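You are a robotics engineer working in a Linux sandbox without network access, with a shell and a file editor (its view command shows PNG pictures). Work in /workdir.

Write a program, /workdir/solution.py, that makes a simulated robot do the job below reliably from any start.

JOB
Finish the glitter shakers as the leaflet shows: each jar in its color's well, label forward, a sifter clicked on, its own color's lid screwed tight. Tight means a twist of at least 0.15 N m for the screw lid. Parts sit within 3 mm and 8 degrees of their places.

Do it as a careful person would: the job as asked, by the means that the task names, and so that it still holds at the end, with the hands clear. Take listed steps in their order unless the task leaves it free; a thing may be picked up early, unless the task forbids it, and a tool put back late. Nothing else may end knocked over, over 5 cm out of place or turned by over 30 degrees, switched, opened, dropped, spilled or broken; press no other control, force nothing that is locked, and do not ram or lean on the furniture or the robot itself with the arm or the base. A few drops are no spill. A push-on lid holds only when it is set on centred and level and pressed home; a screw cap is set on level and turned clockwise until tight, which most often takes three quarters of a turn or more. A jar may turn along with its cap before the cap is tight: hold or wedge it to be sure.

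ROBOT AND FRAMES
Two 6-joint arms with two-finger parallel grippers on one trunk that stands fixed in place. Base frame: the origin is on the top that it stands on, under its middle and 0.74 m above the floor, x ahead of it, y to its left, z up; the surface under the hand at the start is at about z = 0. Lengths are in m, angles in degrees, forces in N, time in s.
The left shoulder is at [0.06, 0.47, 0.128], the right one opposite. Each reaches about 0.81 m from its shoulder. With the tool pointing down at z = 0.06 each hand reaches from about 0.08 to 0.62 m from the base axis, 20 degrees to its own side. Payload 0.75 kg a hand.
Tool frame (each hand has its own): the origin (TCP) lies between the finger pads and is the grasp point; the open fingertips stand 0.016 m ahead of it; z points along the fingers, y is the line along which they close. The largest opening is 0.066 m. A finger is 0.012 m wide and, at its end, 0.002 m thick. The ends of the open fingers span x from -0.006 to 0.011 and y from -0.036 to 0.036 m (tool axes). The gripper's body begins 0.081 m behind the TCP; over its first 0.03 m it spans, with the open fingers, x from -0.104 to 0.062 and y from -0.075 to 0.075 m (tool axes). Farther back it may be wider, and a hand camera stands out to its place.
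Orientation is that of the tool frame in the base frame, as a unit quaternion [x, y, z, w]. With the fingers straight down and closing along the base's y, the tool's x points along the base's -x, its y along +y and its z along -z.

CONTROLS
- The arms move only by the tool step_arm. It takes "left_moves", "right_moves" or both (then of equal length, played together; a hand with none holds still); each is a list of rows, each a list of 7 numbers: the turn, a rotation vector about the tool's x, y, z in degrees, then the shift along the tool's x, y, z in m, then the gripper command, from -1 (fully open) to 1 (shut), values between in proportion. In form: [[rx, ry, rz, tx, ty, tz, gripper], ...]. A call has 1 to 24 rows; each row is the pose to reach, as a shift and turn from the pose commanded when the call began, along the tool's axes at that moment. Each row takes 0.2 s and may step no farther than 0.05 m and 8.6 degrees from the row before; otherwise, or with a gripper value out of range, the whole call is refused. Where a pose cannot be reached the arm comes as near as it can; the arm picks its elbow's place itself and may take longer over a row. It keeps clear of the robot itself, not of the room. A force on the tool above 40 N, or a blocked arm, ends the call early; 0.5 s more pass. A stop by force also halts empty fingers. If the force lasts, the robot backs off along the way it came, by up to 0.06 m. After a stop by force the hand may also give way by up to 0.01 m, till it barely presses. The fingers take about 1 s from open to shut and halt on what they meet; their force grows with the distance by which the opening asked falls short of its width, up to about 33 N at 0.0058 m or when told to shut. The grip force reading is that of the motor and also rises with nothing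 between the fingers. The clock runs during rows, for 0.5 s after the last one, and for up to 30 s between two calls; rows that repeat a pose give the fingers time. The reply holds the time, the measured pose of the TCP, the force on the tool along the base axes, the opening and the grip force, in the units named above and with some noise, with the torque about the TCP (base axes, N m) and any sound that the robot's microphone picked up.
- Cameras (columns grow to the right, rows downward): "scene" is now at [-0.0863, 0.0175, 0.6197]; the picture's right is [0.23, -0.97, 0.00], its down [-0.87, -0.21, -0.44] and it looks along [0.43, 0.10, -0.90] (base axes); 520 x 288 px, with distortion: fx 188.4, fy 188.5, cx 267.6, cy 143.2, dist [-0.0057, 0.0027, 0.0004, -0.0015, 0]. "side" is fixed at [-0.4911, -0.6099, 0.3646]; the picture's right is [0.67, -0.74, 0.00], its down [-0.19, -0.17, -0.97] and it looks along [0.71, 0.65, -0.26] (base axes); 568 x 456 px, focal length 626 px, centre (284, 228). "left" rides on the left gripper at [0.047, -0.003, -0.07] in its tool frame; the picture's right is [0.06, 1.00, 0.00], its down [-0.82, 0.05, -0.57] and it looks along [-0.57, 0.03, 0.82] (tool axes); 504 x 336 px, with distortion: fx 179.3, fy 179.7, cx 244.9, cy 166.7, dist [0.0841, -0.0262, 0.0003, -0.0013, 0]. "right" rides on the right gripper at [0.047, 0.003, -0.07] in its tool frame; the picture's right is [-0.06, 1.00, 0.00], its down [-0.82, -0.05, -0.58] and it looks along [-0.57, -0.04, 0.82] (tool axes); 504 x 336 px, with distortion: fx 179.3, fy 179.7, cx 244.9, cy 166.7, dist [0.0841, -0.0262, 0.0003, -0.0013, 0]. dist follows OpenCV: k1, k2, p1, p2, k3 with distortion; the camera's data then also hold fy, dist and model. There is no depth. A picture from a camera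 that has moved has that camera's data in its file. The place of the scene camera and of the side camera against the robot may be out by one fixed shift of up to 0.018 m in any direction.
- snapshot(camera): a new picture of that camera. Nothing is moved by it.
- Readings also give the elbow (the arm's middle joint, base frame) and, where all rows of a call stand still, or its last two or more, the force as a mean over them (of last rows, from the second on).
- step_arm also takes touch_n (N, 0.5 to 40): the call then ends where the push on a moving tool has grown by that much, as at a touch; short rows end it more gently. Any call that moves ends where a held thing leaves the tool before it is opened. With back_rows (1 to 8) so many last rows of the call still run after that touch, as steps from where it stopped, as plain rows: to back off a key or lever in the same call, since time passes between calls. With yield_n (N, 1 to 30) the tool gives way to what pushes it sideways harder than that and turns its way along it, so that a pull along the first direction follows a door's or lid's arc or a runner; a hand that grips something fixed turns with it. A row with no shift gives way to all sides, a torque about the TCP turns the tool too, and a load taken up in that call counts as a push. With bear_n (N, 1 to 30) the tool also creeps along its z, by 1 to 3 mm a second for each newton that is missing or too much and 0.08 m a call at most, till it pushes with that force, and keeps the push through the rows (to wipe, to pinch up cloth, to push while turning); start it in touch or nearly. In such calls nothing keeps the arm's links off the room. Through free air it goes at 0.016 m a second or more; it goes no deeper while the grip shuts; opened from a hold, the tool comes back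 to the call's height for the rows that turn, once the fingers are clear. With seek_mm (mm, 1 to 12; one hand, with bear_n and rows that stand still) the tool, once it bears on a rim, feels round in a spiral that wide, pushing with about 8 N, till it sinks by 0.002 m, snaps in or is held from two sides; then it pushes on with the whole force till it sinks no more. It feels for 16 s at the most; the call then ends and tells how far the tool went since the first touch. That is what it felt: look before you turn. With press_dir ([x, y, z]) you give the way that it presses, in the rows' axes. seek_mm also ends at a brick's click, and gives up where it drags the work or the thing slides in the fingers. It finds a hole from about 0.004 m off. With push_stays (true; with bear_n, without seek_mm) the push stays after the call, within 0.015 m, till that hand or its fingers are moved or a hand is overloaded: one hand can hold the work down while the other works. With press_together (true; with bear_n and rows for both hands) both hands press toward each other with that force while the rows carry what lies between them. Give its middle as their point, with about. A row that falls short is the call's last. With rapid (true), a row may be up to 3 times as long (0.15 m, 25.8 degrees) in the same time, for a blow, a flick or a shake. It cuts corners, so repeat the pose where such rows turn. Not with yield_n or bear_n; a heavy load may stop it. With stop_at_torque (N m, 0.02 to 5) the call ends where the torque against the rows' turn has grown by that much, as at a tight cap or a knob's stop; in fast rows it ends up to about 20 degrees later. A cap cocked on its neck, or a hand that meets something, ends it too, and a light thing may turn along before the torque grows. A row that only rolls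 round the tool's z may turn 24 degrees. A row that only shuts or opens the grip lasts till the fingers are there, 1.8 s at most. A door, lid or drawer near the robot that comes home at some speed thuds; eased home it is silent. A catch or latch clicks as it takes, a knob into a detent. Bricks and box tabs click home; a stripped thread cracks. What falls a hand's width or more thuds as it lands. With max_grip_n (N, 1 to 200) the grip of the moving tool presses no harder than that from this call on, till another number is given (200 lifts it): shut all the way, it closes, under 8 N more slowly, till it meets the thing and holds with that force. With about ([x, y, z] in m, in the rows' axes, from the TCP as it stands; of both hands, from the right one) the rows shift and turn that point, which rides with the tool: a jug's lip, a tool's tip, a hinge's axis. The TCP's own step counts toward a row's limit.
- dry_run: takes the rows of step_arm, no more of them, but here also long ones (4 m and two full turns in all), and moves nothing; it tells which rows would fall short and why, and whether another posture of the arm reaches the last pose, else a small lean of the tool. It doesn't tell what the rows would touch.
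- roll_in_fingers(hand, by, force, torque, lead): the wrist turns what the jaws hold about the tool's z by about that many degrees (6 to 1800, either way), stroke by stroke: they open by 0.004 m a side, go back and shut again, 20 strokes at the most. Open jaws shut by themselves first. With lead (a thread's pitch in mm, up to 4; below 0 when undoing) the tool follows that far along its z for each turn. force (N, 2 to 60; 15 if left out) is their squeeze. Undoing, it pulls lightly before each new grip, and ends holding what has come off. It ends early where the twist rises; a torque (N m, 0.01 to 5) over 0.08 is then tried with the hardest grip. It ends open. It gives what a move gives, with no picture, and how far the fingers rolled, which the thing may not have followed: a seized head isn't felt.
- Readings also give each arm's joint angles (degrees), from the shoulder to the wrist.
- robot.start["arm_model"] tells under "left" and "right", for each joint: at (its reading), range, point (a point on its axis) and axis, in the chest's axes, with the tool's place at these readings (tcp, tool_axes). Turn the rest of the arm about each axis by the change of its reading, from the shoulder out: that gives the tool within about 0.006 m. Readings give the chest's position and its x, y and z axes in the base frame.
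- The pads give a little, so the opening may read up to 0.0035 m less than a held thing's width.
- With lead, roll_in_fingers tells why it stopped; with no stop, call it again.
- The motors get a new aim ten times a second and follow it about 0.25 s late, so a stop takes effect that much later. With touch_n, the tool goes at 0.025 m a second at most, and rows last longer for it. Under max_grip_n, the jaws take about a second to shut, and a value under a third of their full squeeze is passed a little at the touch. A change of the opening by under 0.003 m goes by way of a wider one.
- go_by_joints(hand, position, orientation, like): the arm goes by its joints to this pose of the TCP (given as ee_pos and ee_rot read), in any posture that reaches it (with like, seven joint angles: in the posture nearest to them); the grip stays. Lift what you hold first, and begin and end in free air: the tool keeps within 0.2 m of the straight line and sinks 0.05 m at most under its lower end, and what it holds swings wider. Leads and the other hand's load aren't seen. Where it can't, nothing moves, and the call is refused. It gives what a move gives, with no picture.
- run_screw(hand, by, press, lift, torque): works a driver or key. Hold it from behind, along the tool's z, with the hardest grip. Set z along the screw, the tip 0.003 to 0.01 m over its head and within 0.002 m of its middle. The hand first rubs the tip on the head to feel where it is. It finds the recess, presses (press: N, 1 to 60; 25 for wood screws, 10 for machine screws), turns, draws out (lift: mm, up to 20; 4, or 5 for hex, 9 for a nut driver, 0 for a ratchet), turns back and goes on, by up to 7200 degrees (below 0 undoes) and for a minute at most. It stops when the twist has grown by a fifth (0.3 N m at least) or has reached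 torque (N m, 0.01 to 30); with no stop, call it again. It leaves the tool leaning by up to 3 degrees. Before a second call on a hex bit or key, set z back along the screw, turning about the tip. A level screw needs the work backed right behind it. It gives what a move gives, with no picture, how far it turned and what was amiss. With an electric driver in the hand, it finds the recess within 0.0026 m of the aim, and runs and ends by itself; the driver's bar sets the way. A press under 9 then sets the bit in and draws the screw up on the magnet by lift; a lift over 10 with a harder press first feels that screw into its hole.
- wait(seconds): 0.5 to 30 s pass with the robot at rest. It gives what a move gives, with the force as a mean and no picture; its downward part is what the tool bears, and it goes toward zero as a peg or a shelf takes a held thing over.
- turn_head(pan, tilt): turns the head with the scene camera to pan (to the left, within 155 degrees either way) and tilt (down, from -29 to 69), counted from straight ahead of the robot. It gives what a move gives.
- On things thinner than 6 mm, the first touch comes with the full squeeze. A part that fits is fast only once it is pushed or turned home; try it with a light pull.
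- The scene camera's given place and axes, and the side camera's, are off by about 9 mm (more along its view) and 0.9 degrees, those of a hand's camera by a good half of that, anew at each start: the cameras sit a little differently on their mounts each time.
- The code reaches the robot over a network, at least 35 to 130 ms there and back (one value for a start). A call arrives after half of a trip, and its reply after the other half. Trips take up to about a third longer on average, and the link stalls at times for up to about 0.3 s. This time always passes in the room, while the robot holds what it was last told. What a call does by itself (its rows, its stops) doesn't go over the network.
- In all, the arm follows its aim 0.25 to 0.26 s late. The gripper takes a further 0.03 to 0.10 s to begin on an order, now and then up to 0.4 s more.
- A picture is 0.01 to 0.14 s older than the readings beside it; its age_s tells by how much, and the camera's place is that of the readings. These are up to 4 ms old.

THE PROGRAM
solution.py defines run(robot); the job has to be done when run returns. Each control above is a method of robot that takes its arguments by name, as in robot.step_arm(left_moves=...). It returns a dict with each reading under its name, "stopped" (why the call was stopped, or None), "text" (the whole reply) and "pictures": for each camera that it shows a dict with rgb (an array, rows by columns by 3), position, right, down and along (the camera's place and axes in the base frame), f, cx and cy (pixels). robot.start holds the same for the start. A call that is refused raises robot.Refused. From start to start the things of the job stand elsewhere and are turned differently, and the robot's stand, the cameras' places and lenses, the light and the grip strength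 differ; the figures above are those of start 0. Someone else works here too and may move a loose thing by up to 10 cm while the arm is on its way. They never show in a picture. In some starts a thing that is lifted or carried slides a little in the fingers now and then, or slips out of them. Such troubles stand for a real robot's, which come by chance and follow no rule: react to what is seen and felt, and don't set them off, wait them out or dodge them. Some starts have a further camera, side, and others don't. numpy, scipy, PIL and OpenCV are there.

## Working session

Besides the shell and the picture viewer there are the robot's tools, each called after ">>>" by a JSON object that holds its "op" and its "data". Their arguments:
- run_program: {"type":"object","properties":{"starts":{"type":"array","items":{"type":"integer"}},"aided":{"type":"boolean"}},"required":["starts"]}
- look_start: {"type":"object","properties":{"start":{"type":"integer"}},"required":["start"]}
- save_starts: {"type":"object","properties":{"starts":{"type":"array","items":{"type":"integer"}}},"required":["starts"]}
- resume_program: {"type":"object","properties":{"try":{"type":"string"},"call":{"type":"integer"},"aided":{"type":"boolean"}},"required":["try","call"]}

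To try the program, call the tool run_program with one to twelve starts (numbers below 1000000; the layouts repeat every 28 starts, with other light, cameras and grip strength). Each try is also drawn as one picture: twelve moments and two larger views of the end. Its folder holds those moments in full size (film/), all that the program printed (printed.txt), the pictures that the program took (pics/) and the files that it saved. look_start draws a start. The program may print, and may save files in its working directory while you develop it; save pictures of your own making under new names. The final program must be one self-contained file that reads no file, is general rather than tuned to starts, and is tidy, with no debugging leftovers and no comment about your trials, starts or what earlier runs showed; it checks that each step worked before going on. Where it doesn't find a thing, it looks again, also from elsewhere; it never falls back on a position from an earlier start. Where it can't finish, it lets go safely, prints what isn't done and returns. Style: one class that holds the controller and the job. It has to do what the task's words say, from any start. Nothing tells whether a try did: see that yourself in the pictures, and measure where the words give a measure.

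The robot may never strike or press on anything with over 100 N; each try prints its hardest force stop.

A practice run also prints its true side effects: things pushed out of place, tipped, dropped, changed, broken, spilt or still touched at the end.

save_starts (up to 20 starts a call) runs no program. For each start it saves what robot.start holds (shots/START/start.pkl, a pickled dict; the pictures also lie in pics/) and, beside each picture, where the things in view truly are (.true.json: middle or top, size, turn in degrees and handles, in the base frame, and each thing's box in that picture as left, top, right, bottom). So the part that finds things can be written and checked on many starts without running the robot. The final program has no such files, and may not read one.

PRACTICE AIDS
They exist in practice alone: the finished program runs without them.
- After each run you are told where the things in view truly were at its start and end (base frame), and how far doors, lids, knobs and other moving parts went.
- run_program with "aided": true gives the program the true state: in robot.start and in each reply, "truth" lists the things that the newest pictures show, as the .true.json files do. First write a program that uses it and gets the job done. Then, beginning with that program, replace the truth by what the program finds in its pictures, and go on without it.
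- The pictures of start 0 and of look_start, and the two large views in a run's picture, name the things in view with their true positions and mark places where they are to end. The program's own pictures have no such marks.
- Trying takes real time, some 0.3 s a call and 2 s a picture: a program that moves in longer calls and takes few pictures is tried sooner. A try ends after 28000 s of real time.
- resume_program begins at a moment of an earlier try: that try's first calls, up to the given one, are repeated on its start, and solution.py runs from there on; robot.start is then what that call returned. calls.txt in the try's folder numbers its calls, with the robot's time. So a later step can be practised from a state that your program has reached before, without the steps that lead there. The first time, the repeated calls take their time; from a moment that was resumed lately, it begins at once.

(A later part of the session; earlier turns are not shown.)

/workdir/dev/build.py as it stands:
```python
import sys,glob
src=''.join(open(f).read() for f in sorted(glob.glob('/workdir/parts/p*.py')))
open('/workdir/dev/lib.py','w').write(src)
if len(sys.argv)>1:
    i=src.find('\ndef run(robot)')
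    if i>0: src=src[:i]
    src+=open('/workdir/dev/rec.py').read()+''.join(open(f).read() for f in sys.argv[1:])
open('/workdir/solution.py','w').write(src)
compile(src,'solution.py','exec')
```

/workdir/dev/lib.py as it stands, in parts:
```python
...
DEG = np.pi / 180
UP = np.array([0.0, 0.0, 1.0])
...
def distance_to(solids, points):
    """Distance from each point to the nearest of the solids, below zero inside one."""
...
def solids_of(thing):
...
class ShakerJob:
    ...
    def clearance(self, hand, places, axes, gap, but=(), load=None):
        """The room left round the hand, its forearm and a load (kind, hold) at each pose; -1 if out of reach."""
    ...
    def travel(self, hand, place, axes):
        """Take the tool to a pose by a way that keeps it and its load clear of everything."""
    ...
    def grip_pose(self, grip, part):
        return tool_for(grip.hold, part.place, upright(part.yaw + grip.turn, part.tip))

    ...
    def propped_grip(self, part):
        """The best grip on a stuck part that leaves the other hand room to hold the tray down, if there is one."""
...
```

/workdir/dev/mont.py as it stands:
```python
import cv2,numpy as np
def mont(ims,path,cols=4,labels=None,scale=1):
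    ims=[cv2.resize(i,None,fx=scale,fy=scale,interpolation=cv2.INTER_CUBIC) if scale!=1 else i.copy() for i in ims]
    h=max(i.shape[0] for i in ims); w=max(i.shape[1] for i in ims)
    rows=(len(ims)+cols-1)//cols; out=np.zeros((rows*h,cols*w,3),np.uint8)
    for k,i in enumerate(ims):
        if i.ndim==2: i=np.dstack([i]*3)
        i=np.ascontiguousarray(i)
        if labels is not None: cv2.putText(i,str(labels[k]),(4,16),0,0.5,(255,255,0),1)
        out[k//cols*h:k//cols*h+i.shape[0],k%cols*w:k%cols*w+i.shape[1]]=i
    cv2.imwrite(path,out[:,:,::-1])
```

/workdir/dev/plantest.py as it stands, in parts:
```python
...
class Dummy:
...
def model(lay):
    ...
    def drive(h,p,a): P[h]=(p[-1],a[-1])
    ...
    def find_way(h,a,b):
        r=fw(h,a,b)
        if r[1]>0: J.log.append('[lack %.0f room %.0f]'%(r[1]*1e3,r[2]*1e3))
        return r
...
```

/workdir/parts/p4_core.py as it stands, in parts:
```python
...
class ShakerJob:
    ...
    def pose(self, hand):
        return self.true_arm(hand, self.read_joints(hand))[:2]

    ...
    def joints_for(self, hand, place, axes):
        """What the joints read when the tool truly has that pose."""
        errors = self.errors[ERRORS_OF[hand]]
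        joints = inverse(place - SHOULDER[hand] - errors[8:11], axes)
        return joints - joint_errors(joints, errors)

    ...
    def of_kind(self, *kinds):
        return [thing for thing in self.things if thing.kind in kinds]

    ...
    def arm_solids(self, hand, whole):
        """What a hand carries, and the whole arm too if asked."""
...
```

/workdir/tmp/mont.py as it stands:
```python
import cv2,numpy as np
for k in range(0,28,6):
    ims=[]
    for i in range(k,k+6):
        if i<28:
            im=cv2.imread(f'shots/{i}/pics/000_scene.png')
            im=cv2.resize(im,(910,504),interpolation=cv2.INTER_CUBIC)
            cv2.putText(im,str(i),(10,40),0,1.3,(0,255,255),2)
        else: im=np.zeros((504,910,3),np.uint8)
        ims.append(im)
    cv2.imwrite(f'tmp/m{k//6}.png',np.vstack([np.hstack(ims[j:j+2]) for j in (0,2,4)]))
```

```bash
cd /workdir && cat parts/p7_look.py parts/p8_steps.py parts/p9_job.py
```

```text
    # -- Looking closely, and looking again ----------------------------------------------------

    def locate(self, view, thing, reach):
        """Fix anew where a thing is, from a close view; False if that doesn't show it within reach."""
        fit = self.fit(view, thing, reach)
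        if not fit or fit.merit < (0.5 if thing.kind == "jar" or thing.tip == ON_SIDE else 0.58):
            return False
        doubt = 0.0015 + norm((fit.place - thing.place)[:2])
        self.keep_sighting(view, thing.mark, fit)
        self.adjust()
        self.loosen(thing, doubt)
        self.keep_sighting(view, thing.mark, fit)
        self.adjust()
        self.aim_views([view])
        return True

    def miss(self, thing):
        """A thing isn't where it should be. A part that keeps missing from its seat is searched for elsewhere."""
        thing.missed += 1
        self.misses.append((thing.kind, thing.tip, thing.place))
        if thing.seat is not None and thing.missed > 2:
            self.forget(thing)
        raise Trouble(f"the {thing.kind} isn't where it was", thing.place)

    def is_wrong_way_up(self, view, part):
        """Whether a close view belies which end of a sifter or lid is up: the open one shows the inner edge of its wall."""
        if part.kind == "jar" or part.tip == ON_SIDE:
            return False
        top = middle_of(part) + UP * HEIGHT[part.kind] / 2
        hollow = agreement(view, ring(RADIUS[part.kind] - 0.0026, 0), top, np.eye(3), 0)
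        return hollow > 0.38 if part.tip == UPRIGHT else hollow < 0.2

    def see_load(self, view):
        """Measure how the carried part lies in the fingers, along which it may have slid."""
        arm, (place, axes) = self.arms[view.name], view.tool
        local = Record(**{**vars(view), "place": (view.place - place) @ axes, "axes": axes.T @ view.axes})
        kind, (foot, frame) = arm.load.kind, arm.hold
        edges = silhouette(kind, (local.place - foot) @ frame)
        depths = np.arange(-4, min(1000 * HEIGHT[kind], 28))
        slides = np.array(list(product(np.arange(-4, 5), np.arange(-2, 3) * 0.7, depths))) / 1000
        foot = foot + slides[np.argmax(agreement(local, edges, foot + slides, frame, 1.0) - norm(slides * [25, 25, 5]))]
        edges = silhouette(kind, (local.place - foot) @ frame)
        edges = edges[in_picture(local, drawn(local, edges, foot, frame)[1])]
        if len(edges) > 14:
            fit = fit_outline(local, edges, foot, frame, [0.0015, 0.0005, 0.003, 1e-4, 1e-4, 1e-4])
            if fit.share > 0.45:
                arm.hold = fit.place, frame

    def lifts_tray(self, hand, part):
        """Whether a tray has come up with a part that sat on its rim."""
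        for tray in self.of_kind("tray"):
            if distance_to(solids_of(tray), part.place) < WIDTH[part.kind] / 3:
                view = self.picture(hand)
                edges = self.visible_outline(view, tray)[0]
                edges = edges[norm(edges[:, :3] - (part.place - tray.place) @ axes_of(tray)) < 0.12]
                lifts = np.linspace(0, self.load_pose(hand)[0][2] - part.place[2], 12)
                if len(edges) and np.argmax(agreement(view, edges, tray.place + np.outer(lifts, UP), axes_of(tray), 1)) > 5:
                    return True
        return False

    def look_for_label(self, jar):
        """Look at a jar's sides until it is clear which one bears the label."""
        jar.inspected = True
        yaws = jar.yaw + np.pi / 2 + np.tile(np.arange(12) * np.pi / 6, 2)
        places = jar.place + UP * 0.135 - heading(yaws) * np.repeat([0.1, 0.05], 12)[:, None]
        poses = [(hand, place, axes) for hand in HANDS for place, axes in zip(places, downward(yaws))
                 if self.clearance(hand, place, axes, self.gap(hand)) > 0.015]
        outward = heading(jar.yaw + np.arange(-1, 3) * np.pi / 2)
        patches = jar.place + outward * JAR_HALF + UP * np.array([0.0175, 0.05])[:, None, None]

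        def gain(pose):
            eye = self.camera_on(*pose)[0]
            facing = ((eye - patches[1]) * outward).sum(1) / norm(eye - patches[1])
            seen = ~hidden(eye, patches, self.obstacles([jar, *self.of_kind("tray")])).any(0)
            doubtful = jar.label > jar.label.max() - 0.36
            return np.clip(facing - 0.2, 0, 0.2) @ (seen & doubtful) - 0.05 * norm(pose[1] - self.pose(pose[0])[0])

        for _ in range(4):
            poses.sort(key=gain)
            if self.label_turn(jar) is not None or not poses or gain(poses[-1]) < 0:
                break
            hand, *pose = poses.pop()
            view = self.view_from(hand, pose)
            if not self.locate(view, jar, 0.012):
                self.miss(jar)
            self.read_label(view, jar)

    def look_round(self, spot):
        """Look at the table round a spot from several sides and bring the model up to date."""
        hand = min(HANDS, key=lambda hand: (not self.arms[hand].load, norm(spot - SHOULDER[hand])))
        arm, out = self.arms[hand], spot - SHOULDER[hand]
        inward, radius = -SIDE[hand] * bearing(out) / DEG, norm(out[:2])
        poses = [station(hand, inward + aside, np.clip(radius + farther, 0.2, 0.44), wrist, 0.19)
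                 for aside, farther, wrist in ((0, 0.05, 160), (-8, 0, 90), (0, -0.05, 0), (8, 0, -90))]
        views = [self.view_from(hand, pose) for pose in poses
                 if self.clearance(hand, *pose, OPEN, load=arm.load and (arm.load.kind, arm.hold)) > 0.01]
        self.take_stock(views, np.clip(spot[:2] + np.array([[-0.2], [0.2]]), *TABLE))

    def search(self):
        """Look the whole table over again, from other places each time."""
        self.searches += 1
        height, aside = ((0.24, -20), (0.18, -10), (0.15, 6))[self.searches % 3]
        views = [self.overview(aside)]
        for hand in HANDS:
            views += self.sweep(hand, height, aside)
        self.take_stock(views, TABLE)

    def take_stock(self, views, region):
        """Check the model against new views: what has moved is found again, what has gone is forgotten."""
        if not views:
            return
        for thing in self.of_kind("caddy", "tray"):
            self.check_furniture([view for view, _ in self.best_views(views, [thing])[:2]], thing)
        for part in self.loose_parts():
            trial = self.examine(views, Record(**vars(part)), [part])
            if trial.seen > 0.5 and trial.merit < 0.9:
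                self.forget(part)
            elif trial.merit > 1:
                self.set_place(part, trial.place, part.yaw + wrap(trial.yaw - part.yaw, np.pi / 2), part.tip, 0.005)
        self.sight_all(views, self.loose_parts())
        self.find_parts(views, region, fallen=True)

    def check_furniture(self, views, thing):
        """Find the caddy or a tray again; what sits in the caddy goes with it."""
        views = [view for view in views if self.visible_outline(view, thing)[1] > 0.15]
        if not any(self.locate(view, thing, 0.01) for view in views):
            for fit in filter(None, (self.fit_afar(view, thing, 0.12, np.arange(-40, 41, 2)) for view in views)):
                self.set_place(thing, fit.place * [1, 1, 0], bearing(fit.axes[:, 0]), doubt=0.005)
        if thing is self.caddy:
            for part in [part for kind in KINDS for part in self.of_kind(kind) if part.seat is not None]:
                self.set_place(part, self.seat_of(part.kind, part.seat), self.home_yaws(part)[0], doubt=0.002)

    # -- Handling the parts --------------------------------------------------------------------

    def lower(self, hand, place, axes, heights):
        """Bring the tool down to these heights over a pose until it is held up; gives its height then."""
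        for height in heights:
            self.reach(hand, place + UP * height, axes, free=False)
            if self.pose(hand)[0][2] - place[2] > height + 0.002:
                self.come_to_rest(hand)
            left = self.pose(hand)[0][2] - place[2]
            if left > height + 0.004:
                break
        return left

    def shut_on(self, hand, kind):
        """Shut the fingers; True if they then hold something of that kind's width."""
        self.relax(hand)
        self.set_gap(hand, 0)
        return -0.003 < self.gap(hand) - GRIPPED[kind] < 0.0015

    def approach(self, part, grip):
        """Bring the open fingers round a part; False if a close look shows that this grip no longer suits."""
        hand, hover = grip.hand, HOVER[part.kind]
        self.set_gap(hand, grip.gap)
        place, axes = self.grip_pose(grip, part)
        view = self.view_from(hand, (place + UP * hover, axes))
        if not self.locate(view, part, 0.016):
            part.spoilt.append(grip)
            self.miss(part)
        if self.is_wrong_way_up(view, part):
            over = resting(part.kind, UPSIDE_DOWN - part.tip, self.floor_under(part), part.yaw)
            self.set_place(part, over.place, over.yaw, over.tip, 0.003)
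            return False
        for thing in self.of_kind("tray") + self.loose_parts():
            if thing is not part and distance_to(solids_of(thing), middle_of(part)) < 0.04:
                self.locate(view, thing, 0.005)
        place, axes = self.grip_pose(grip, part)
        if self.grip_room(hand, part, place, axes, grip.gap) < 0:
            return False
        self.settle(hand, place + UP * hover * 0.8, axes, within=0.001)
        part.spoilt.append(grip)
        left = self.lower(hand, place, axes, [hover * 0.35, 0.001])
        if left > 0.007 or left > 0.004 and self.lower(hand, place, axes, [-0.003]) > 0.004:
            raise Trouble(f"the fingers met something on their way down to the {part.kind}", part.place)
        self.settle(hand, place, axes, within=0.0005)
        return True

    def take(self, part, grip):
        """Pick a part up."""
        hand, arm = grip.hand, self.arms[grip.hand]
        if not self.approach(part, grip):
            return
        here, frame = self.pose(hand)
        if not self.shut_on(hand, part.kind):
            self.set_gap(hand, grip.gap)
            raise Trouble(f"the fingers didn't get a good hold of the {part.kind}", part.place)
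        if part.caught:
            self.pull_off(hand, grip.prop)
        arm.load, arm.hold = part, ((part.place - here) @ frame * [1, 0, 1], grip.hold[1])
        arm.pressed, arm.balked = part.caught, False
        part.label, part.spoilt = np.roll(part.label, -round(grip.turn / (np.pi / 2))), []
        self.rise(hand, 0.015)
        part.caught = not part.caught and self.lifts_tray(hand, part)
        if part.caught:
            self.lower(hand, here, frame, [0.007, 0])
            self.release(hand, part.place, part.yaw + grip.turn, part.tip)
            raise Trouble(f"a {part.kind} sticks on a tray's rim", part.place)

    def pull_off(self, hand, prop):
        """Pull a gripped part off a tray's rim while the other hand holds the tray down."""
        heaps, back = self.heaps, prop.place - prop.axes[:, 2] * 0.07
        self.heaps, self.working = heaps + self.arm_solids(hand, True), prop.hand
        try:
            self.set_gap(prop.hand, 0)
            self.travel(prop.hand, back, prop.axes)
            self.glide(prop.hand, prop.place + UP * 0.008, prop.axes, 0.015)
            try:
                for depth in np.arange(0, 0.04, 0.005):
                    self.reach(prop.hand, prop.place - UP * depth, prop.axes, free=False)
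                    if self.upward_force(prop.hand) > 18:
                        break
                self.pull_steadily(hand, min(2 + 17 * prop.leverage, 12))
            finally:
                self.relax(hand)
                self.relax(prop.hand)
                self.glide(prop.hand, back + UP * 0.01, prop.axes, 0.015)
                self.use(hand)
        finally:
            self.heaps, self.working = heaps, hand

    def pull_steadily(self, hand, force):
        """Keep a pull on what the fingers grip until it comes away; stop before they slide off it."""
        (place, axes), lead = self.pose(hand), 0.0
        for _ in range(36):
            pull, risen = -self.upward_force(hand), self.pose(hand)[0][2] - place[2]
            if pull < 5 and risen > 0.012:
                return
            if pull > 7 and risen > 0.0065:
                break
            if pull < force:
                lead += 0.002
                self.reach(hand, place + UP * lead, axes, free=False)
            self.command(hand, self.arms[hand].aim, "wait", seconds=0.5 if pull < force else 8)
        raise Trouble("the part still sticks on the tray's rim", place)

    def drag(self, part, hand, place, axes, shift):
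        """Draw a part out of a corner with the shut fingertips on its top."""
        before = part.place
        self.locate(self.view_from(hand, (place + UP * 0.04, axes)), part, 0.012)
        place = place + (part.place - before) * [1, 1, 0]
        self.set_gap(hand, 0)
        self.settle(hand, place + UP * 0.015, axes, within=0.001)
        if self.lower(hand, place, axes, [0.005, -0.004]) < 0.005:
            self.drive(hand, place - UP * 0.004 + np.outer(np.linspace(0.1, 1, 10), shift), np.tile(axes, (10, 1, 1)))
            self.set_place(part, part.place + shift, part.yaw, part.tip)
        self.rise(hand, 0.04)

    def release(self, hand, place, yaw, tip=UPRIGHT, seat=None):
        arm, part = self.arms[hand], self.arms[hand].load
        self.relax(hand)
        arm.load, part.seat, part.inspected, part.missed, self.leeway = None, seat, False, 0, 0.0
        self.set_place(part, place, yaw, tip, 0.003)
        self.set_gap(hand, WIDTH[part.kind] + 0.009)

    def stand(self, hand, stood):
        """Set the carried part down as planned. Held up early at a second spot too, it has slid in the fingers."""
        arm = self.arms[hand]
        self.see_load(self.view_from(hand, tool_for(arm.hold, stood.place + UP * 0.035, axes_of(stood))))
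        heights = [0.026, 0.018, 0.01, 0.004, -0.002]
        if self.lower(hand, *tool_for(arm.hold, stood.place, axes_of(stood)), heights) > 0.005 and not arm.balked:
            arm.balked = True
            self.heaps.append(cylinder(middle_of(stood) * [1, 1, 0], 0.02, 0.02))
            raise Trouble(f"something is in the way of the {stood.kind}", stood.place)
        self.release(hand, stood.place, stood.yaw, stood.tip)
        self.rise(hand, HOVER[stood.kind])

    def line_up(self, hand, index, yaw):
        """Look at the carried part and at its well, jar or sifter; gives the tool's pose where they meet."""
        arm, part = self.arms[hand], self.arms[hand].load
        under = self.caddy if part.kind == "jar" else self.seated(KINDS[KINDS.index(part.kind) - 1], index)
        place, axes = tool_for(arm.hold, self.seat_of(part.kind, index), upright(yaw))
        peeks = [self.raised(hand, place + axes @ np.add(PEEK[part.kind], [0, aside, 0]), axes, 0) for aside in (0, 0.06, -0.06)]
        peeks.sort(key=lambda pose: self.clearance(hand, *pose, self.gap(hand), load=(part.kind, arm.hold)) < 0.004)
        for pose in peeks[:2]:
            view = self.view_from(hand, pose)
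            self.see_load(view)
            if self.locate(view, under, 0.005):
                break
            self.check_furniture([view], self.caddy)
            if self.locate(view, under, 0.012):
                break
        else:
            self.miss(under)
        if part.kind == "jar":
            return tool_for(arm.hold, self.seat_of("jar", index) + UP * WELL_DEPTH, upright(self.home_yaws(part)[0]))
        return tool_for(arm.hold, under.place + UP * HEIGHT[under.kind], upright(yaw))

    def engage(self, hand, index, yaw):
        """Lower the carried part a little way into or over its seat, feeling round if it stands on the rim."""
        arm = self.arms[hand]
        place, axes = self.line_up(hand, index, yaw)
        self.travel(hand, *self.raised(hand, place + UP * 0.018, axes, 0))
        self.reach(hand, *self.raised(hand, place + UP * 0.011, axes, 0))
        arm.pressed, self.sounds = True, ""
        for spot in place + PROBES @ axes.T:
            self.settle(hand, spot + UP * 0.005, axes, arm.hold[0], 0.0005)
            if all(self.lower(hand, spot, axes, [-depth]) < 0.0025 - depth for depth in (0.003, 0.006)):
                return spot, axes
            self.reach(hand, spot + UP * 0.007, axes, free=False)
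        raise Trouble(f"the {arm.load.kind} keeps standing on the rim of its seat", self.caddy.place)

    def insert(self, hand, index, yaw):
        """Lower the carried jar to the floor of its well."""
        jar = self.arms[hand].load
        place, axes = self.engage(hand, index, yaw)
        if self.lower(hand, place, axes, [-0.013, -0.021, -0.002 - WELL_DEPTH]) > 0.005 - WELL_DEPTH:
            raise Trouble(f"the {jar.colour} jar didn't go into its well", self.caddy.place)
        self.release(hand, self.seat_of("jar", index), self.home_yaws(jar)[0], seat=index)
        jar.home = True
        self.rise(hand, HOVER["jar"])

    def click_on(self, hand, index, yaw):
        """Press the carried sifter onto a jar until it snaps, and a little more."""
        sifter = self.arms[hand].load
        place, axes = self.engage(hand, index, yaw)
        for depth in np.arange(0.009, 0.025, 0.003):
            snapped = "snap" in self.sounds
            left = self.lower(hand, place, axes, [-depth])
            if snapped or left + depth > 0.009:
                break
        if "snap" not in self.sounds:
            raise Trouble(f"the sifter didn't click onto the {COLOURS[index]} jar", self.caddy.place)
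        self.release(hand, self.seat_of("sifter", index), yaw, seat=index)
        sifter.home = True
        self.rise(hand, HOVER["sifter"])

    def set_on(self, hand, index, yaw):
        """Set the carried lid over the sifter onto its jar's thread."""
        place, axes = self.engage(hand, index, yaw)
        if self.lower(hand, place, axes, [-0.011, -0.017]) > -0.009:
            raise Trouble(f"the {COLOURS[index]} lid didn't go onto its jar", self.caddy.place)
        self.release(hand, self.load_pose(hand)[0], yaw, seat=index)

    def roll(self, hand, angle, pace, sink=0.0, **stop):
        """Roll the wrist alone, in steps of about that pace, while the tool sinks by that much."""
        arm = self.arms[hand]
        share = np.linspace(0, 1, int(abs(angle) / pace) + 2)[1:]
        rows = np.outer(share, [0, 0, angle / DEG, 0, 0, sink, 0]) + np.eye(7)[6] * arm.grip
        place, axes = forward(arm.aim)[:2]
        aim = inverse(place + axes[:, 2] * sink, axes @ turn(2, angle))
        arm.way[5] = np.sign(angle)
        return self.command(hand, aim, "step_arm", **{hand + "_moves": rows.tolist()}, **stop)

    def wrist_range(self, hand, lid):
        """How far the wrist can roll back and on from where it is, with the fingers round a lid."""
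        place, axes = self.pose(hand)
        now = self.read_joints(hand)[5]
        stack = [thing for thing in self.things if thing.seat == lid.seat]
        ends = []
        for end in (JOINT_LOW[5] + 3 * DEG, JOINT_HIGH[5] - 3 * DEG):
            angles = np.linspace(0, end - now, 30)
            room = self.clearance(hand, np.tile(place, (30, 1)), axes @ turn(2, angles), WIDTH["lid"] + 0.009, stack)
            ends.append(angles[max(np.argmax(np.r_[room < min(0.005, room[0]), True]) - 1, 0)])
        return ends

    def stroke(self, hand, lid, sense):
        """Grip a lid afresh and turn it on (1) or off (-1) as far as the wrist goes; True if it resists twice running."""
        back, on = self.wrist_range(hand, lid)
        self.roll(hand, back if sense > 0 else on, 23 * DEG)
        self.settle(hand, lid.place + UP * (TIP + GRIP_HEIGHTS["lid"][0]), downward(yaw_of(self.pose(hand)[1])))
        if not self.shut_on(hand, "lid"):
            raise Trouble(f"the fingers didn't get a good hold of the {lid.colour} lid", lid.place)
        height, left, stops = self.pose(hand)[0][2], on - back, 0
        while left > 20 * DEG and stops < 2:
            if stops or left == on - back:
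                place, axes = self.pose(hand)
                self.reach(hand, place - UP * 0.003, axes, free=False)
            start, angle = self.read_joints(hand)[5], sense * left / np.ceil(left / (92 * DEG))
            stopped = self.roll(hand, angle, 4 * DEG, LEAD * angle, stop_at_torque=TIGHT * (1 if sense > 0 else 1.5))["stopped"]
            turned = abs(self.read_joints(hand)[5] - start)
            left, lid.turned = left - max(turned, 5 * DEG), lid.turned + sense * turned
            stops = 0 if not stopped else stops + 1 if turned < 15 * DEG else 1
        self.relax(hand)
        self.set_place(lid, lid.place + UP * (self.pose(hand)[0][2] - height), lid.yaw, doubt=0.002)
        self.set_gap(hand, WIDTH["lid"] + 0.009)
        return stops == 2

    def screw(self, hand, lid):
        """Screw a lid tight while the square well holds its jar. One that resists too soon is cocked and starts anew."""
        for _ in range(8):
            if self.stroke(hand, lid, 1):
                if lid.turned > LEAST_TURN:
                    lid.home = True
                    return self.rise(hand, HOVER["lid"])
                self.stroke(hand, lid, -1)
                lid.turned = 0.0
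        raise Trouble(f"the {lid.colour} lid doesn't get tight", lid.place)

    def return_to(self, lid):
        """Go on with a lid that sits on its jar but isn't tight."""
        self.tries["lid", lid.seat] += 4
        grips = [grip for hand in HANDS for grip in self.grips(hand, lid, [0])]
        grip = max(grips, key=lambda grip: grip.merit, default=None)
        if grip and self.approach(lid, grip):
            self.set_gap(grip.hand, WIDTH["lid"] + 0.009)
            self.screw(grip.hand, lid)

    # -- The job -------------------------------------------------------------------------------

    def is_home(self, kind, index):
        return any(part.seat == index and part.home for part in self.of_kind(kind))

    def is_due(self, kind, index):
        return not self.is_home(kind, index) and all(self.is_home(earlier, index) for earlier in KINDS[:KINDS.index(kind)])

    def open_tasks(self):
        """The first kind of part that is still to be put home somewhere, and at which wells."""
        for kind in KINDS:
            wells = [index for index in range(4) if self.is_due(kind, index) and self.tries[kind, index] < 30]
            if wells:
                return kind, wells
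        return None

    def fetch(self, kind, wells):
        """Get a part for one of these wells into a hand; the least troublesome goes first."""
        for lid in filter(None, (self.seated(kind, index) for index in wells)):
            return self.return_to(lid)
        choices = [(part, index) for index in wells for part in self.loose_parts()
                   if part.kind == kind and part.colour in (None, COLOURS[index])]
        if not choices:
            self.tries.update({(kind, index): 10 for index in wells})
            self.misses = []
            return self.search() if len(self.of_kind(kind)) < 4 else None
        bother = [len(part.spoilt) + 3 * part.caught + self.tries[kind, index] // 6 for part, index in choices]
        choices = [choice for choice, amount in zip(choices, bother) if amount == min(bother)]
        for part, _ in choices:
            if kind == "jar" and part.tip == UPRIGHT and self.label_turn(part) is None and not part.inspected:
                return self.look_for_label(part)
        grip, part, self.errand = self.choose_grip(choices)
        self.tries[kind, self.errand] += 1 if grip and not part.caught else 3
        if grip:
            return self.take(part, grip)
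        drag = self.drag_for(part) if self.leeway else None
        self.leeway = 0.005
        if drag:
            self.drag(part, *drag)
        raise Trouble(f"no hand could get at the {kind}", part.place)

    def choose_grip(self, choices):
        """A grip, its part and its well: straight home if that can be and hasn't failed too often, else by a stopover."""
        part, index = choices[0]
        if part.caught:
            return self.propped_grip(part), part, index
        direct = [(self.direct_grip(*choice), *choice) for choice in choices if self.is_ready(choice[0]) and not choice[0].caught]
        best = max((choice for choice in direct if choice[0]), default=(None, part, index),
                   key=lambda choice: choice[0].merit + 0.01 * (choice[0].hand == self.working))
        if best[0] and len(best[1].spoilt) < 3:
            return best
        others = ((self.stopover_grip(*choice), *choice) for choice in choices if not choice[0].caught)
        return next((choice for choice in others if choice[0]), best)

    def is_ready(self, part):
        return part.tip == UPRIGHT and (part.kind != "jar" or self.label_turn(part) is not None)

    def deliver(self, hand, index):
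        """Put the carried part home if the hand can; else, or after a vain attempt, set it down for a better grip."""
        arm, part = self.arms[hand], self.arms[hand].load
        self.tries[part.kind, index] += 1
        yaw, merit = self.fitting(hand, part, arm.hold, index, self.home_yaws(part))
        level = arm.hold[1][2, 2] < -np.cos(8 * DEG)
        if (merit < 0 or arm.pressed or not (level and self.is_ready(part) and self.is_due(part.kind, index))
                or self.tries[part.kind, index] % 7 == 0):
            self.put_down(hand, index)
        elif part.kind == "jar":
            self.insert(hand, index, yaw)
        elif part.kind == "sifter":
            self.click_on(hand, index, yaw)
        else:
            self.set_on(hand, index, yaw)
            self.screw(hand, part)

    def put_down(self, hand, index):
        arm = self.arms[hand]
        stood = self.stopover(hand, arm.load, arm.hold, index)
        if not stood:
            raise Trouble(f"there is no room to set the {arm.load.kind} down", self.caddy.place)
        self.stand(hand, stood)

    def recover(self, trouble):
        """Get the working hand clear of what it was at, and see how things stand now."""
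        hand = self.working
        if hand is None:
            return
        arm, spot = self.arms[hand], self.pose(hand)[0] if trouble.spot is None else trouble.spot
        self.call("wait", seconds=1)
        known = len(self.things)
        if arm.load and self.gap(hand) < GRIPPED[arm.load.kind] / 2:
            self.forget(arm.load)
            arm.load = None
        if not arm.load:
            self.relax(hand)
            self.set_gap(hand, max(self.gap(hand), 0.052))
        self.rise(hand, np.clip(0.13 - self.pose(hand)[0][2], 0.02, 0.06))
        if not arm.load:
            self.set_gap(hand, OPEN)
        self.look_round(spot)
        if len(self.things) < known and not arm.load:
            self.search()

    def work(self):
        self.survey()
        trouble = None
        for _ in range(160):
            try:
                if trouble:
                    trouble, last = None, trouble
                    self.recover(last)
                if self.working and self.arms[self.working].load:
                    self.deliver(self.working, self.errand)
                elif self.open_tasks():
                    self.fetch(*self.open_tasks())
                else:
                    break
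            except Trouble as new:
                print(f"Trying again, as {new}.")
                trouble = new

    def finish(self):
        """Leave the hands empty and clear of the work, and tell what isn't done."""
        try:
            if self.working and self.arms[self.working].load:
                self.put_down(self.working, self.errand)
            self.use(None)
        except Trouble as trouble:
            print(f"A hand isn't clear, as {trouble}.")
        undone = [f"the {COLOURS[index]} jar's {kind}" if kind != "jar" else f"the {COLOURS[index]} jar"
                  for kind in KINDS for index in range(4) if not self.is_home(kind, index)]
        print("Not in place: " + ", ".join(undone) + "." if undone else "All four shakers are finished.")


def run(robot):
    job = ShakerJob(robot)
    try:
        job.work()
    except Trouble as trouble:
        print(f"Giving up, as {trouble}.")
    job.finish()
```

```bash
cd /workdir && cat dev/pull.py dev/rec.py dev/edit.py dev/pics.py
```

```text
def main(J):
    J.survey()
    tray, part = min(product(J.of_kind('tray'), J.of_kind('sifter')), key=lambda p: distance_to(solids_of(p[0]), p[1].place))
    hand = 'right'
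    def tell(tag):
        a = J.true('sifter', part.place); T = [t for t in J.robot.truth if t['name'] == 'lid tray']
        J.say(tag, 'sif', a and (a['centre'], a['tilt'], a['yaw'], a['foot_top_z']), 'tray', T and (T[0]['centre'], T[0]['tilt'], T[0]['yaw']), 'F', np.array(J.state[hand + '_wrist_force']), 'FL', np.array(J.state['left_wrist_force']),
              'z %.1f zl %.1f' % (J.pose(hand)[0][2] * 1e3, J.pose('left')[0][2] * 1e3), 'gap %.1f' % (J.gap(hand) * 1e3), [l for l in J.state['text'].splitlines() if 'reach' in l or 'heard' in l] or '')
    tool = downward(0, -26 * DEG)
    grip = Record(hand=hand, hold=hold_for('sifter', tool, 0.003, 0.005), height=0.003, turn=-112 * DEG - part.yaw, gap=0.046)
    J.grip_room = lambda *a: 1
    J.approach(part, grip); J.shut_on(hand, 'sifter'); tell('shut')
    P = part.place * [1, 1, 0] + [0.04, 0.022, 0.004]
    axes = downward(bearing(P - SHOULDER['left']), 42 * DEG) @ turn(2, ROLL * DEG)
    place = P - axes @ [0.004, 0, TIP]
    J.working = 'left'; J.set_gap('left', 0)
    try:
        J.travel('left', place + [0, 0.08, 0.08], axes)
        J.glide('left', place + [0, 0.02, 0.025], axes, 0.015); J.come_to_rest('left'); tell('near')
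        for d in (-0.008, 0, 0.006, 0.012, 0.018, 0.024, 0.03, 0.036):
            J.reach('left', place - UP * d, axes, free=False); J.come_to_rest('left'); tell('press %.0f' % (d * 1e3))
            if J.state['left_wrist_force'][2] > 27: break
    except Trouble as t: J.say('T', t)
    here, frame = J.pose(hand)
    try:
        for h in (0.002, 0.004, 0.006, 0.008, 0.010, 0.012, 0.014, 0.016, 0.018, 0.021):
            J.reach(hand, here + UP * h, frame, free=False); J.come_to_rest(hand); J.call('wait', seconds=2); tell('pull %.0f' % (h * 1e3))
            if J.gap(hand) < 0.02: break
    except Trouble as t: J.say('T', t)
    J.call('wait', seconds=20); tell('later'); J.call('snapshot', camera='scene'); J.call('snapshot', camera='right')
ROLL = 0


import pickle, traceback, time
np.set_printoptions(precision=2, suppress=True, linewidth=200)
class Rec:
    def __init__(s, robot):
        s.r = robot; s.start = robot.start; s.Refused = robot.Refused; s.log = []; s.truth = robot.start.get('truth')
    def __getattr__(s, name):
        def f(**k):
            try: r = getattr(s.r, name)(**k)
            except s.Refused as e:
                s.log.append((name, k, str(e))); print('REFUSED', len(s.log), name, e); raise
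            s.log.append((name, k, {a: b for a, b in r.items() if a != 'pictures'}))
            if r.get('truth'): s.truth = r['truth']
            if r.get('stopped'): print('   #%d stopped:' % len(s.log), r['stopped'])
            return r
        return f
    def save(s, **more):
        st = {a: b for a, b in s.start.items() if a != 'pictures'}
        pickle.dump(dict(start=st, log=s.log, **more), open('log.pkl', 'wb'))
def sub(f,a,b,n=1):
    f='/workdir/parts/'+f if f[0]=='p' else '/workdir/'+f
    s=open(f).read(); assert s.count(a)>=1,(f,a); open(f,'w').write(s.replace(a,b) if n==0 else s.replace(a,b,n))
def between(f,a,b,new):
    f='/workdir/parts/'+f if f[0]=='p' else '/workdir/'+f
    s=open(f).read(); i=s.index(a); j=s.index(b,i+1) if b else len(s); open(f,'w').write(s[:i]+new+s[j:])
import sys,pickle,glob
sys.path.insert(0,'/workdir/dev')
from mont import *
from PIL import Image
def picmap(run):
    L=pickle.load(open(f'/workdir/runs/{run}/log.pkl','rb'))['log']
    fs=[f for f in sorted(glob.glob(f'/workdir/runs/{run}/pics/*.png'),key=lambda f:int(f.split('/')[-1].split('_')[0])) if '/000_' not in f]
    return dict(zip([n for n,l in enumerate(L,1) if l[0]=='snapshot'],fs))
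if __name__=='__main__':
    ims=[];lab=[]
    for a in sys.argv[1:]:
        if '_' in a: run=a; M=picmap(run); continue
        n=max([k for k in M if k<=int(a)] or [min(M)]); ims.append(np.array(Image.open(M[n]).convert('RGB'))); lab.append('%s #%d'%(run,n))
    mont(ims,'/workdir/tmp/a.png',3,labels=lab)
```

```bash
cd /workdir && cat dev/plantest.py; cat parts/p1_geom.py
```

```text
"""Plan the whole job on the true layouts, without a robot."""
import sys,time; sys.path.insert(0,'/workdir/dev')
exec(open('/workdir/dev/offsurvey.py').read().split("if __name__")[0])
def truth(lay):
    T={}
    for f in glob.glob(f'/workdir/shots/{lay}/pics/*.true.json'):
        for t in json.load(open(f))['things']: T[(t['name'],tuple(t['centre']))]=t
    return list(T.values())
class Dummy:
    def __init__(s,lay): s.start=pickle.load(open(f'/workdir/shots/{lay}/start.pkl','rb'))
def model(lay):
    import os; J=ShakerJob(Dummy(lay)); J.errors[:34]=np.random.default_rng(lay+100*int(os.environ.get('SEED',0))).normal(size=34)*np.r_[ARM_DOUBT,ARM_DOUBT]*.8; n={'jar':0,'lid':0}
    for t in truth(lay):
        k=NAMES.get(t['name'])
        if not k: continue
        th=J.add_thing(k,[*t['centre'][:2],t['foot_top_z'][0]],t['yaw']*DEG,half=np.array(t['size'][:2])/2)
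        if k=='caddy': J.caddy=th
        if k in n: th.colour=COLOURS[(n[k]+lay)%4]; n[k]+=1; th.label[0]=1

    if not J.of_kind('leaflet'): print('no leaflet',lay); J.add_thing('leaflet',[.62,0,0],-90*DEG)
    lf=J.of_kind('leaflet')[0]; w=min((.64,.69,.74),key=lambda w:abs(w-lf.place[0]-.125)); J.heaps=[solid([w+.096,0,.4],np.eye(3),[.108,1,.4])]
    P={h:station(h,*PARKED,.25) for h in HANDS}; J.pose=lambda h:P[h]; G={h:OPEN for h in HANDS}; J.gap=lambda h:G[h]; J.log=[]
    def drive(h,p,a): P[h]=(p[-1],a[-1])
    J.drive=drive
    fw=J.find_way
    def find_way(h,a,b):
        r=fw(h,a,b)
        if r[1]>0: J.log.append('[lack %.0f room %.0f]'%(r[1]*1e3,r[2]*1e3))
        return r
    J.find_way=find_way
    def take(part,g):
        h=g.hand; G[h]=g.gap; p,a=J.grip_pose(g,part); J.travel(h,p+UP*HOVER[part.kind],a); P[h]=(p+UP*.015,a); G[h]=GRIPPED[part.kind]
        room=J.grip_room(h,part,p,a,g.gap); pitch=np.arccos(-a[2,2].clip(-1,1))/DEG
        J.log.append(h[0]+part.kind[0].upper()+('^' if g.height!=GRIP_HEIGHTS[part.kind][0] else '')+('(p%.0f)'%pitch if pitch>1 else '')+('(r%.1f)'%(room*1e3) if room<.003 else ''))
        arm=J.arms[h]; arm.load=part; arm.hold=g.hold; part.label=np.roll(part.label,-round(g.turn/(np.pi/2)))
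    def put(h,place,yaw,tip,seat,up):
        arm=J.arms[h]; part=arm.load; p,a=tool_for(arm.hold,place,upright(yaw,tip))
        J.travel(h,*((p+UP*up,a) if seat is None else J.raised(h,p+a@PEEK[part.kind],a,0))); seat is None or J.travel(h,p+UP*(.045 if part.kind=="jar" else .03),a); arm.load=None; part.seat=seat; part.home=seat is not None; J.set_place(part,place,yaw,tip); G[h]=WIDTH[part.kind]+.009
        P[h]=(p,a)
        if part.kind=='lid' and seat is not None:
            J.read_joints=lambda h:J.joints_for(h,*P[h]); r=np.diff(J.wrist_range(h,part))[0]/DEG
            if r<320: J.log.append('{%.0f}'%r)
        P[h]=J.raised(h,p,a,p[2]+HOVER[part.kind])
    J.take=take; J.stand=lambda h,s:(put(h,s.place,s.yaw,s.tip,None,.025),J.log.append('>'))
    J.insert=lambda h,i,y:put(h,J.seat_of('jar',i),y,0,i,.043); J.click_on=lambda h,i,y:put(h,J.seat_of('sifter',i),y,0,i,0); J.set_on=lambda h,i,y:put(h,J.seat_of('lid',i),y,0,i,0)
    J.screw=lambda *a:None; J.survey=lambda:None; J.search=lambda:J.log.append('SEARCH'); J.recover=lambda t:None
    return J
if __name__=='__main__':
    for lay in map(int,sys.argv[1:]):
        t0=time.process_time(); J=model(lay); J.work(); J.use(None)
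        print(lay,len(J.things),'%.0fs'%(time.process_time()-t0),sum(t.home for t in J.things),' '.join(J.log),flush=True)
# ---------------------------------------------------------------------------------------------
# Geometry and kinematics


def turn(axis, angle):
    """Rotation matrices about the x, y or z axis (0, 1, 2), for one angle or an array of them."""
    angle = np.asarray(angle, float)
    i, j = (axis + 1) % 3, (axis + 2) % 3
    out = np.zeros(angle.shape + (3, 3))
    out[..., axis, axis] = 1
    out[..., i, i] = out[..., j, j] = np.cos(angle)
    out[..., j, i] = np.sin(angle)
    out[..., i, j] = -np.sin(angle)
    return out


def rotation(vector):
    return Rotation.from_rotvec(vector).as_matrix()


def rotation_vector(matrix):
    return Rotation.from_matrix(matrix).as_rotvec()


def transposed(matrix):
    return np.swapaxes(matrix, -1, -2)


def apply(matrix, vector):
    return (matrix @ np.asarray(vector, float)[..., None])[..., 0]


def norm(vector):
    return np.linalg.norm(vector, axis=-1)


def wrap(angle, period=2 * np.pi):
    return (angle + period / 2) % period - period / 2


def heading(angle):
    return np.stack([np.cos(angle), np.sin(angle), np.zeros_like(angle)], -1)


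def bearing(vector):
    return np.arctan2(vector[..., 1], vector[..., 0])


def downward(yaw, pitch=0.0):
    """Tool axes with the fingers down and the camera looking along yaw; pitch leans them that way."""
    return turn(2, yaw) @ turn(1, np.pi - np.asarray(pitch))


def yaw_of(tool):
    return wrap(bearing(tool[..., 1]) - np.pi / 2)


def forward(joints):
    """Place and axes of the tool, and a point and the axis of each joint, from the shoulder."""
    axes, place = np.eye(3), np.zeros(joints.shape[:-1] + (3,))
    points, lines = [], []
    for k, axis in enumerate(JOINT_AXES):
        axes = axes @ turn(axis, joints[..., k])
        points.append(place)
        lines.append(axes[..., axis])
        place = place + axes @ LINKS[k]
    return place, axes, np.stack(points, -2), np.stack(lines, -2)


def inverse(place, axes):
    """Joint angles, elbow up, for a tool pose given from the shoulder."""
    wrist = place - apply(axes, LINKS[5])
    upper, fore = norm(LINKS[1]), norm(LINKS[2])
    crank = np.arctan2(LINKS[1, 0], LINKS[1, 2])
    bend = np.arccos(np.clip((norm(wrist) ** 2 - upper**2 - fore**2) / (2 * upper * fore), -1, 1))
    lean = np.arctan2(norm(wrist[..., :2]), wrist[..., 2])
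    shoulder = lean - crank - np.arctan2(fore * np.sin(bend), upper + fore * np.cos(bend))
    rest = transposed(turn(2, bearing(wrist)) @ turn(1, shoulder + bend + crank)) @ axes
    return np.stack([bearing(wrist), shoulder, bend + crank, bearing(rest[..., 2]),
                     np.arccos(np.clip(rest[..., 2, 2], -1, 1)), np.arctan2(rest[..., 2, 1], -rest[..., 2, 0])], -1)


def levers(joints):
    """How far the arm's weight hangs out from the shoulder and from the elbow, each up to about 1."""
    elbow = np.sin(joints[..., 1] + joints[..., 2])
    return np.stack([0.6 * np.sin(joints[..., 1] + 0.2) + 0.45 * elbow, elbow], -1)


def joint_errors(joints, errors):
    out = np.zeros_like(joints) + errors[:6]
    out[..., 1:3] += levers(joints) * errors[6:8]
    return out


def swing(start, goal, centre, step):
    """Poses from one to another, swinging round the shoulder, so the wrist never rolls past its end."""
    ends = []
    for place, axes in (start, goal):
        out, yaw = place - centre, yaw_of(axes)
        ends.append(np.r_[bearing(out), norm(out[:2]), out[2], wrap(yaw - bearing(out)),
                          rotation_vector(downward(yaw).T @ axes)])
    change = ends[1] - ends[0]
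    length = norm([change[0] * max(ends[0][1], ends[1][1]), change[1], change[2]])
    angle = norm([change[0] + change[3], *change[4:]])
    count = int(np.ceil(max(length / step, angle / min(7 * DEG, step * 5), 1)))
    way = ends[0] + change * np.arange(1, count + 1)[:, None] / count
    places = centre + heading(way[:, 0]) * way[:, 1:2] + UP * way[:, 2:3]
    return places, downward(way[:, 0] + way[:, 3]) @ rotation(way[:, 4:])


def station(hand, inward, radius, wrist, height):
    """A pose over the table, fingers down, given in degrees round that hand's shoulder."""
    toward = -SIDE[hand] * inward * DEG
    return SHOULDER[hand] * [1, 1, 0] + heading(toward) * radius + UP * height, downward(toward - SIDE[hand] * wrist * DEG)


def upright(yaw, tip=UPRIGHT):
    """A thing's axes: tipped by quarter turns toward its x, then turned by its yaw."""
    return turn(2, yaw) @ turn(1, tip * np.pi / 2)


def hold_for(kind, tool, height, depth=0.0):
    """A part's place and axes in the frame of a tool with these axes that grips it at that height and depth."""
    return GRIP_POINT[kind] - np.array([depth * tool[0, 2], 0, height]) @ tool, tool.T


def tool_for(hold, place, axes):
    """The pose of the tool when the part that it so holds has that place and those axes."""
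    tool = axes @ transposed(hold[1])
    return place - apply(tool, hold[0]), tool


def solid(centre, axes, half, rounding=0.0):
    """A box whose upright edges are rounded; with no width of its own it is a cylinder."""
    return np.r_[centre, np.ravel(axes), half, rounding]


def cylinder(foot, radius, height):
    return solid(foot + UP * height / 2, np.eye(3), [0, 0, height / 2], radius)


def rod(start, end, radius):
    along = (end - start) / norm(end - start)
    axes = turn(2, bearing(along)) @ turn(1, np.arccos(along[2]))
    return solid((start + end) / 2, axes, [0, 0, norm(end - start) / 2], radius)


def distance_to(solids, points):
    """Distance from each point to the nearest of the solids, below zero inside one."""
    nearest = np.full(points.shape[:-1], np.inf)
    for body in solids:
        out = np.abs((points - body[:3]) @ body[3:12].reshape(3, 3)) - body[12:15]
        x, y, z = out[..., 0], out[..., 1], out[..., 2]
        side = np.hypot(np.maximum(x, 0), np.maximum(y, 0)) + np.minimum(np.maximum(x, y), 0) - body[15]
        apart = np.hypot(np.maximum(side, 0), np.maximum(z, 0)) + np.minimum(np.maximum(side, z), 0)
        nearest = np.minimum(nearest, apart)
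    return nearest


def near(solids, points, reach):
    """Those of the solids that may come within reach of any of the points."""
    low, high = points.reshape(-1, 3).min(0), points.reshape(-1, 3).max(0)
    return [body for body in solids if norm(np.clip(body[:3], low, high) - body[:3]) < norm(body[12:15]) + body[15] + reach]


def hand_balls(gap):
    """Balls (x, y, z, radius) in the tool frame that cover the fingers, the gripper and its cameras."""
    balls = []
    for side in (-1, 1):
        for rise in (0.0015, 0.008, 0.016, 0.027, 0.042, 0.06, 0.08):
            taper = min(rise, 0.06)
            radius = 0.0012 + 0.27 * taper
            front, back = 0.0102 + 0.17 * taper - radius, -0.0025 - 0.35 * taper + radius
            for x in np.linspace(back, front, 3 if rise < 0.02 else 2):
                balls.append([x, side * (gap / 2 + radius), TIP - rise, radius])
        balls += [[x, side * y, -0.1, 0.02] for x in (-0.018, 0.018) for y in (0.02, 0.057)]
        balls += [[-0.085, side * 0.01, -0.102, 0.022], [-0.085, side * 0.01, -0.125, 0.024]]
    balls += [[0.05, 0, -0.078, 0.014], [-0.05, 0, -0.125, 0.02], [0, 0, -0.14, 0.04], [0, 0, -0.2, 0.042]]
    return np.array(balls)


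def part_balls(kind):
    """Balls that cover a carried part, in its own frame."""
    if kind == "jar":
        return np.array([[x, y, z, 0.007] for x in (-0.0142, 0.0142) for y in (-0.0142, 0.0142)
                         for z in (0.007, 0.025, 0.045, 0.063)] + [[0, 0, 0.072, 0.017]])
    rim = heading(np.arange(8) * np.pi / 4) * (RADIUS[kind] - 0.005)
    return np.array([[x, y, z, 0.005] for x, y, _ in rim for z in (0.005, HEIGHT[kind] - 0.005)])


def axes_of(thing):
    return upright(thing.yaw, thing.tip)


def middle_of(thing):
    return thing.place + axes_of(thing)[:, 2] * HEIGHT[thing.kind] / 2


def resting(kind, tip, spot, yaw, colour=None):
    """A part that rests with its middle over that spot."""
    part = Record(kind=kind, tip=tip, yaw=yaw, colour=colour, place=np.zeros(3), seat=None)
    rise = WIDTH[kind] / 2 if tip == ON_SIDE else HEIGHT[kind] / 2
    part.place = spot + UP * rise - middle_of(part)
    return part


def part_solids(kind, place, axes, margin=0.0):
    middle, half = place + axes[:, 2] * HEIGHT[kind] / 2, [0, 0, HEIGHT[kind] / 2]
    if kind != "jar":
        return [solid(middle, axes, half, RADIUS[kind] + margin)]
    body = [JAR_HALF - 0.003, JAR_HALF - 0.003, JAR_SHOULDER / 2]
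    return [solid(place + axes[:, 2] * body[2], axes, body, 0.003 + margin), solid(middle, axes, half, NECK_RADIUS + margin)]


def solids_of(thing):
    axes = axes_of(thing)
    if thing.kind == "caddy":
        return [solid(thing.place + UP * CADDY[2] / 2, axes, CADDY * [1, 1, 0.5])]
    if thing.kind == "tray":
        x, y = np.array(thing.half) - 0.002
        rims = [([side * x, 0], [0.002, y]) for side in (-1, 1)] + [([0, side * y], [x, 0.002]) for side in (-1, 1)]
        return [solid(thing.place + axes @ [*at, TRAY_RIM / 2], axes, [*half, TRAY_RIM / 2]) for at, half in rims]
    if thing.kind == "leaflet":
        (half, front, _), rise = SHEET[0], SHEET[1] - SHEET[0]
        sheet = solid(thing.place + axes @ (SHEET.mean(0) * [0, 1, 1]), axes @ turn(0, -np.arctan2(*rise[1:])),
                      [half, 0.003, norm(rise) / 2])
        return [sheet, solid(thing.place, axes, [half, -front, 0.003]),
                solid(thing.place + axes @ [0, 0.05, 0.1], axes, [half, 0.045, 0.1])]
    return part_solids(thing.kind, thing.place, axes)


def footprint(thing):
    return solid(thing.place, axes_of(thing), [*thing.half, 0.05])


def robot_solids():
    """The camera post and the arms' bases."""
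    out = [cylinder(np.zeros(3), 0.048, 0.06), rod(np.array([0, 0, 0.05]), np.array([-0.14, 0, 0.6]), 0.025)]
    for shoulder in SHOULDER.values():
        foot = shoulder * [1, 1, 0]
        out += [cylinder(foot, 0.105, 0.01), cylinder(foot, 0.072, 0.08), cylinder(foot, 0.05, 0.17)]
    return out
```

```bash
cd /workdir && export OMP_NUM_THREADS=1 && python3 dev/build.py && cat > dev/t23.py <<'E'
import os,sys
exec(open('/workdir/dev/plantest.py').read().split("if __name__=='__main__':\n    for lay")[0])
for seed in range(5):
    os.environ['SEED']=str(seed)
    J=model(20)
    tray, part = min(product(J.of_kind('tray'), J.of_kind('sifter')), key=lambda p: distance_to(solids_of(p[0]), p[1].place))
    part.caught=True
    t0=time.process_time()
    g=J.propped_grip(part)
    print(seed,part.place,g and (g.hand,g.height,round(g.gap,3),np.arccos(-g.hold[1][2,2])/DEG,round(g.room,4),g.prop.place,g.prop.leverage),time.process_time()-t0)
    if not g: continue
    hand=g.hand; p,a=J.grip_pose(g,part); J.travel(hand,p+UP*.035,a); J.drive(hand,[p],[a])
    J.read_joints=lambda h:J.joints_for(h,*J.pose(h))
    prop=g.prop; back=prop.place-prop.axes[:,2]*.07
    print(' joints',J.joints_for(hand,p,a)/DEG, J.joints_for(prop.hand,prop.place,prop.axes)/DEG)
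    J.heaps=J.heaps+J.arm_solids(hand,True); J.working=prop.hand; J.gap=lambda h:0 if h==prop.hand else .035
    stops,lack,room=J.find_way(prop.hand,J.pose(prop.hand),(back,prop.axes)); print('  lack',lack,'room',room,[s[0].round(3) for s in stops])
    print('  room at back',J.clearance(prop.hand,back,prop.axes,0),'at prop',J.clearance(prop.hand,prop.place,prop.axes,0))
E
python3 dev/t23.py
```

```text
0 [ 0.22 -0.19  0.01] ('right', 0.0025, 0.054, np.float64(0.0), np.float64(0.0106), array([ 0.35, -0.16,  0.02]), np.float64(0.5381944444444446)) 7.379354385
 joints [ 59.74   7.94 121.8    2.28  49.41 -57.33] [-64.57  58.78  39.96  -0.92  45.19 -88.11]
  lack -0.0019998453096863444 room -1.1437879430408263e-05 [array([0.16, 0.75, 0.25]), array([0.16, 0.75, 0.25]), array([0.16, 0.75, 0.25]), array([ 0.34, -0.12,  0.1 ]), array([ 0.34, -0.12,  0.1 ]), array([ 0.34, -0.12,  0.07])]
  room at back -1.1283189116669326e-05 at prop 0.003312972727345263
1 [ 0.22 -0.19  0.01] ('right', 0.0025, 0.054, np.float64(0.0), np.float64(0.0106), array([ 0.35, -0.16,  0.02]), np.float64(0.5381944444444446)) 5.923235966
 joints [ 59.59   7.81 123.43   1.5   49.32 -59.18] [-64.41  58.    41.38   0.7   43.8  -86.96]
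  lack -0.0019996320205544326 room -7.439601414542876e-06 [array([0.16, 0.75, 0.25]), array([0.16, 0.75, 0.25]), array([0.16, 0.75, 0.25]), array([ 0.34, -0.12,  0.1 ]), array([ 0.34, -0.12,  0.1 ]), array([ 0.34, -0.12,  0.07])]
  room at back -7.071621968892175e-06 at prop 0.0033176629166320453
2 [ 0.22 -0.19  0.01] ('right', 0.0025, 0.054, np.float64(0.0), np.float64(0.0106), array([ 0.35, -0.16,  0.02]), np.float64(0.5381944444444446)) 5.878863278000001
 joints [ 60.97   8.39 121.86   0.03  48.22 -59.91] [-64.16  59.35  39.75  -0.47  44.21 -89.16]
  lack -0.002 room -1.0390230788514046e-05 [array([0.16, 0.75, 0.25]), array([0.16, 0.75, 0.25]), array([0.16, 0.75, 0.25]), array([ 0.34, -0.12,  0.1 ]), array([ 0.34, -0.12,  0.1 ]), array([ 0.34, -0.12,  0.07])]
  room at back -1.039023078843078e-05 at prop 0.003313159874951078
3 [ 0.22 -0.19  0.01] ('right', 0.0025, 0.054, np.float64(0.0), np.float64(0.0106), array([ 0.35, -0.16,  0.02]), np.float64(0.5381944444444446)) 7.275750460000001
 joints [ 61.84   6.84 122.71  -1.61  50.27 -58.44] [-65.37  58.19  41.18  -0.21  44.14 -88.57]
  lack -0.0019979447654751414 room 7.848658959764762e-06 [array([0.16, 0.75, 0.25]), array([0.16, 0.75, 0.25]), array([0.16, 0.75, 0.25]), array([ 0.34, -0.12,  0.1 ]), array([ 0.34, -0.12,  0.1 ]), array([ 0.34, -0.12,  0.07])]
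  room at back 9.903893484706702e-06 at prop 0.0033384247128120086
4 [ 0.22 -0.19  0.01] ('right', 0.0025, 0.054, np.float64(0.0), np.float64(0.0106), array([ 0.35, -0.16,  0.02]), np.float64(0.5381944444444446)) 7.546548276000003
 joints [ 61.43   7.01 123.68  -1.59  49.29 -58.11] [-64.87  57.9   45.5    0.49  43.02 -89.83]
  lack -0.002 room -1.2707926728363142e-05 [array([0.16, 0.75, 0.25]), array([0.16, 0.75, 0.25]), array([0.16, 0.75, 0.25]), array([ 0.34, -0.12,  0.1 ]), array([ 0.34, -0.12,  0.1 ]), array([ 0.34, -0.12,  0.07])]
  room at back -1.2707926728279875e-05 at prop 0.0033111131617533356
```

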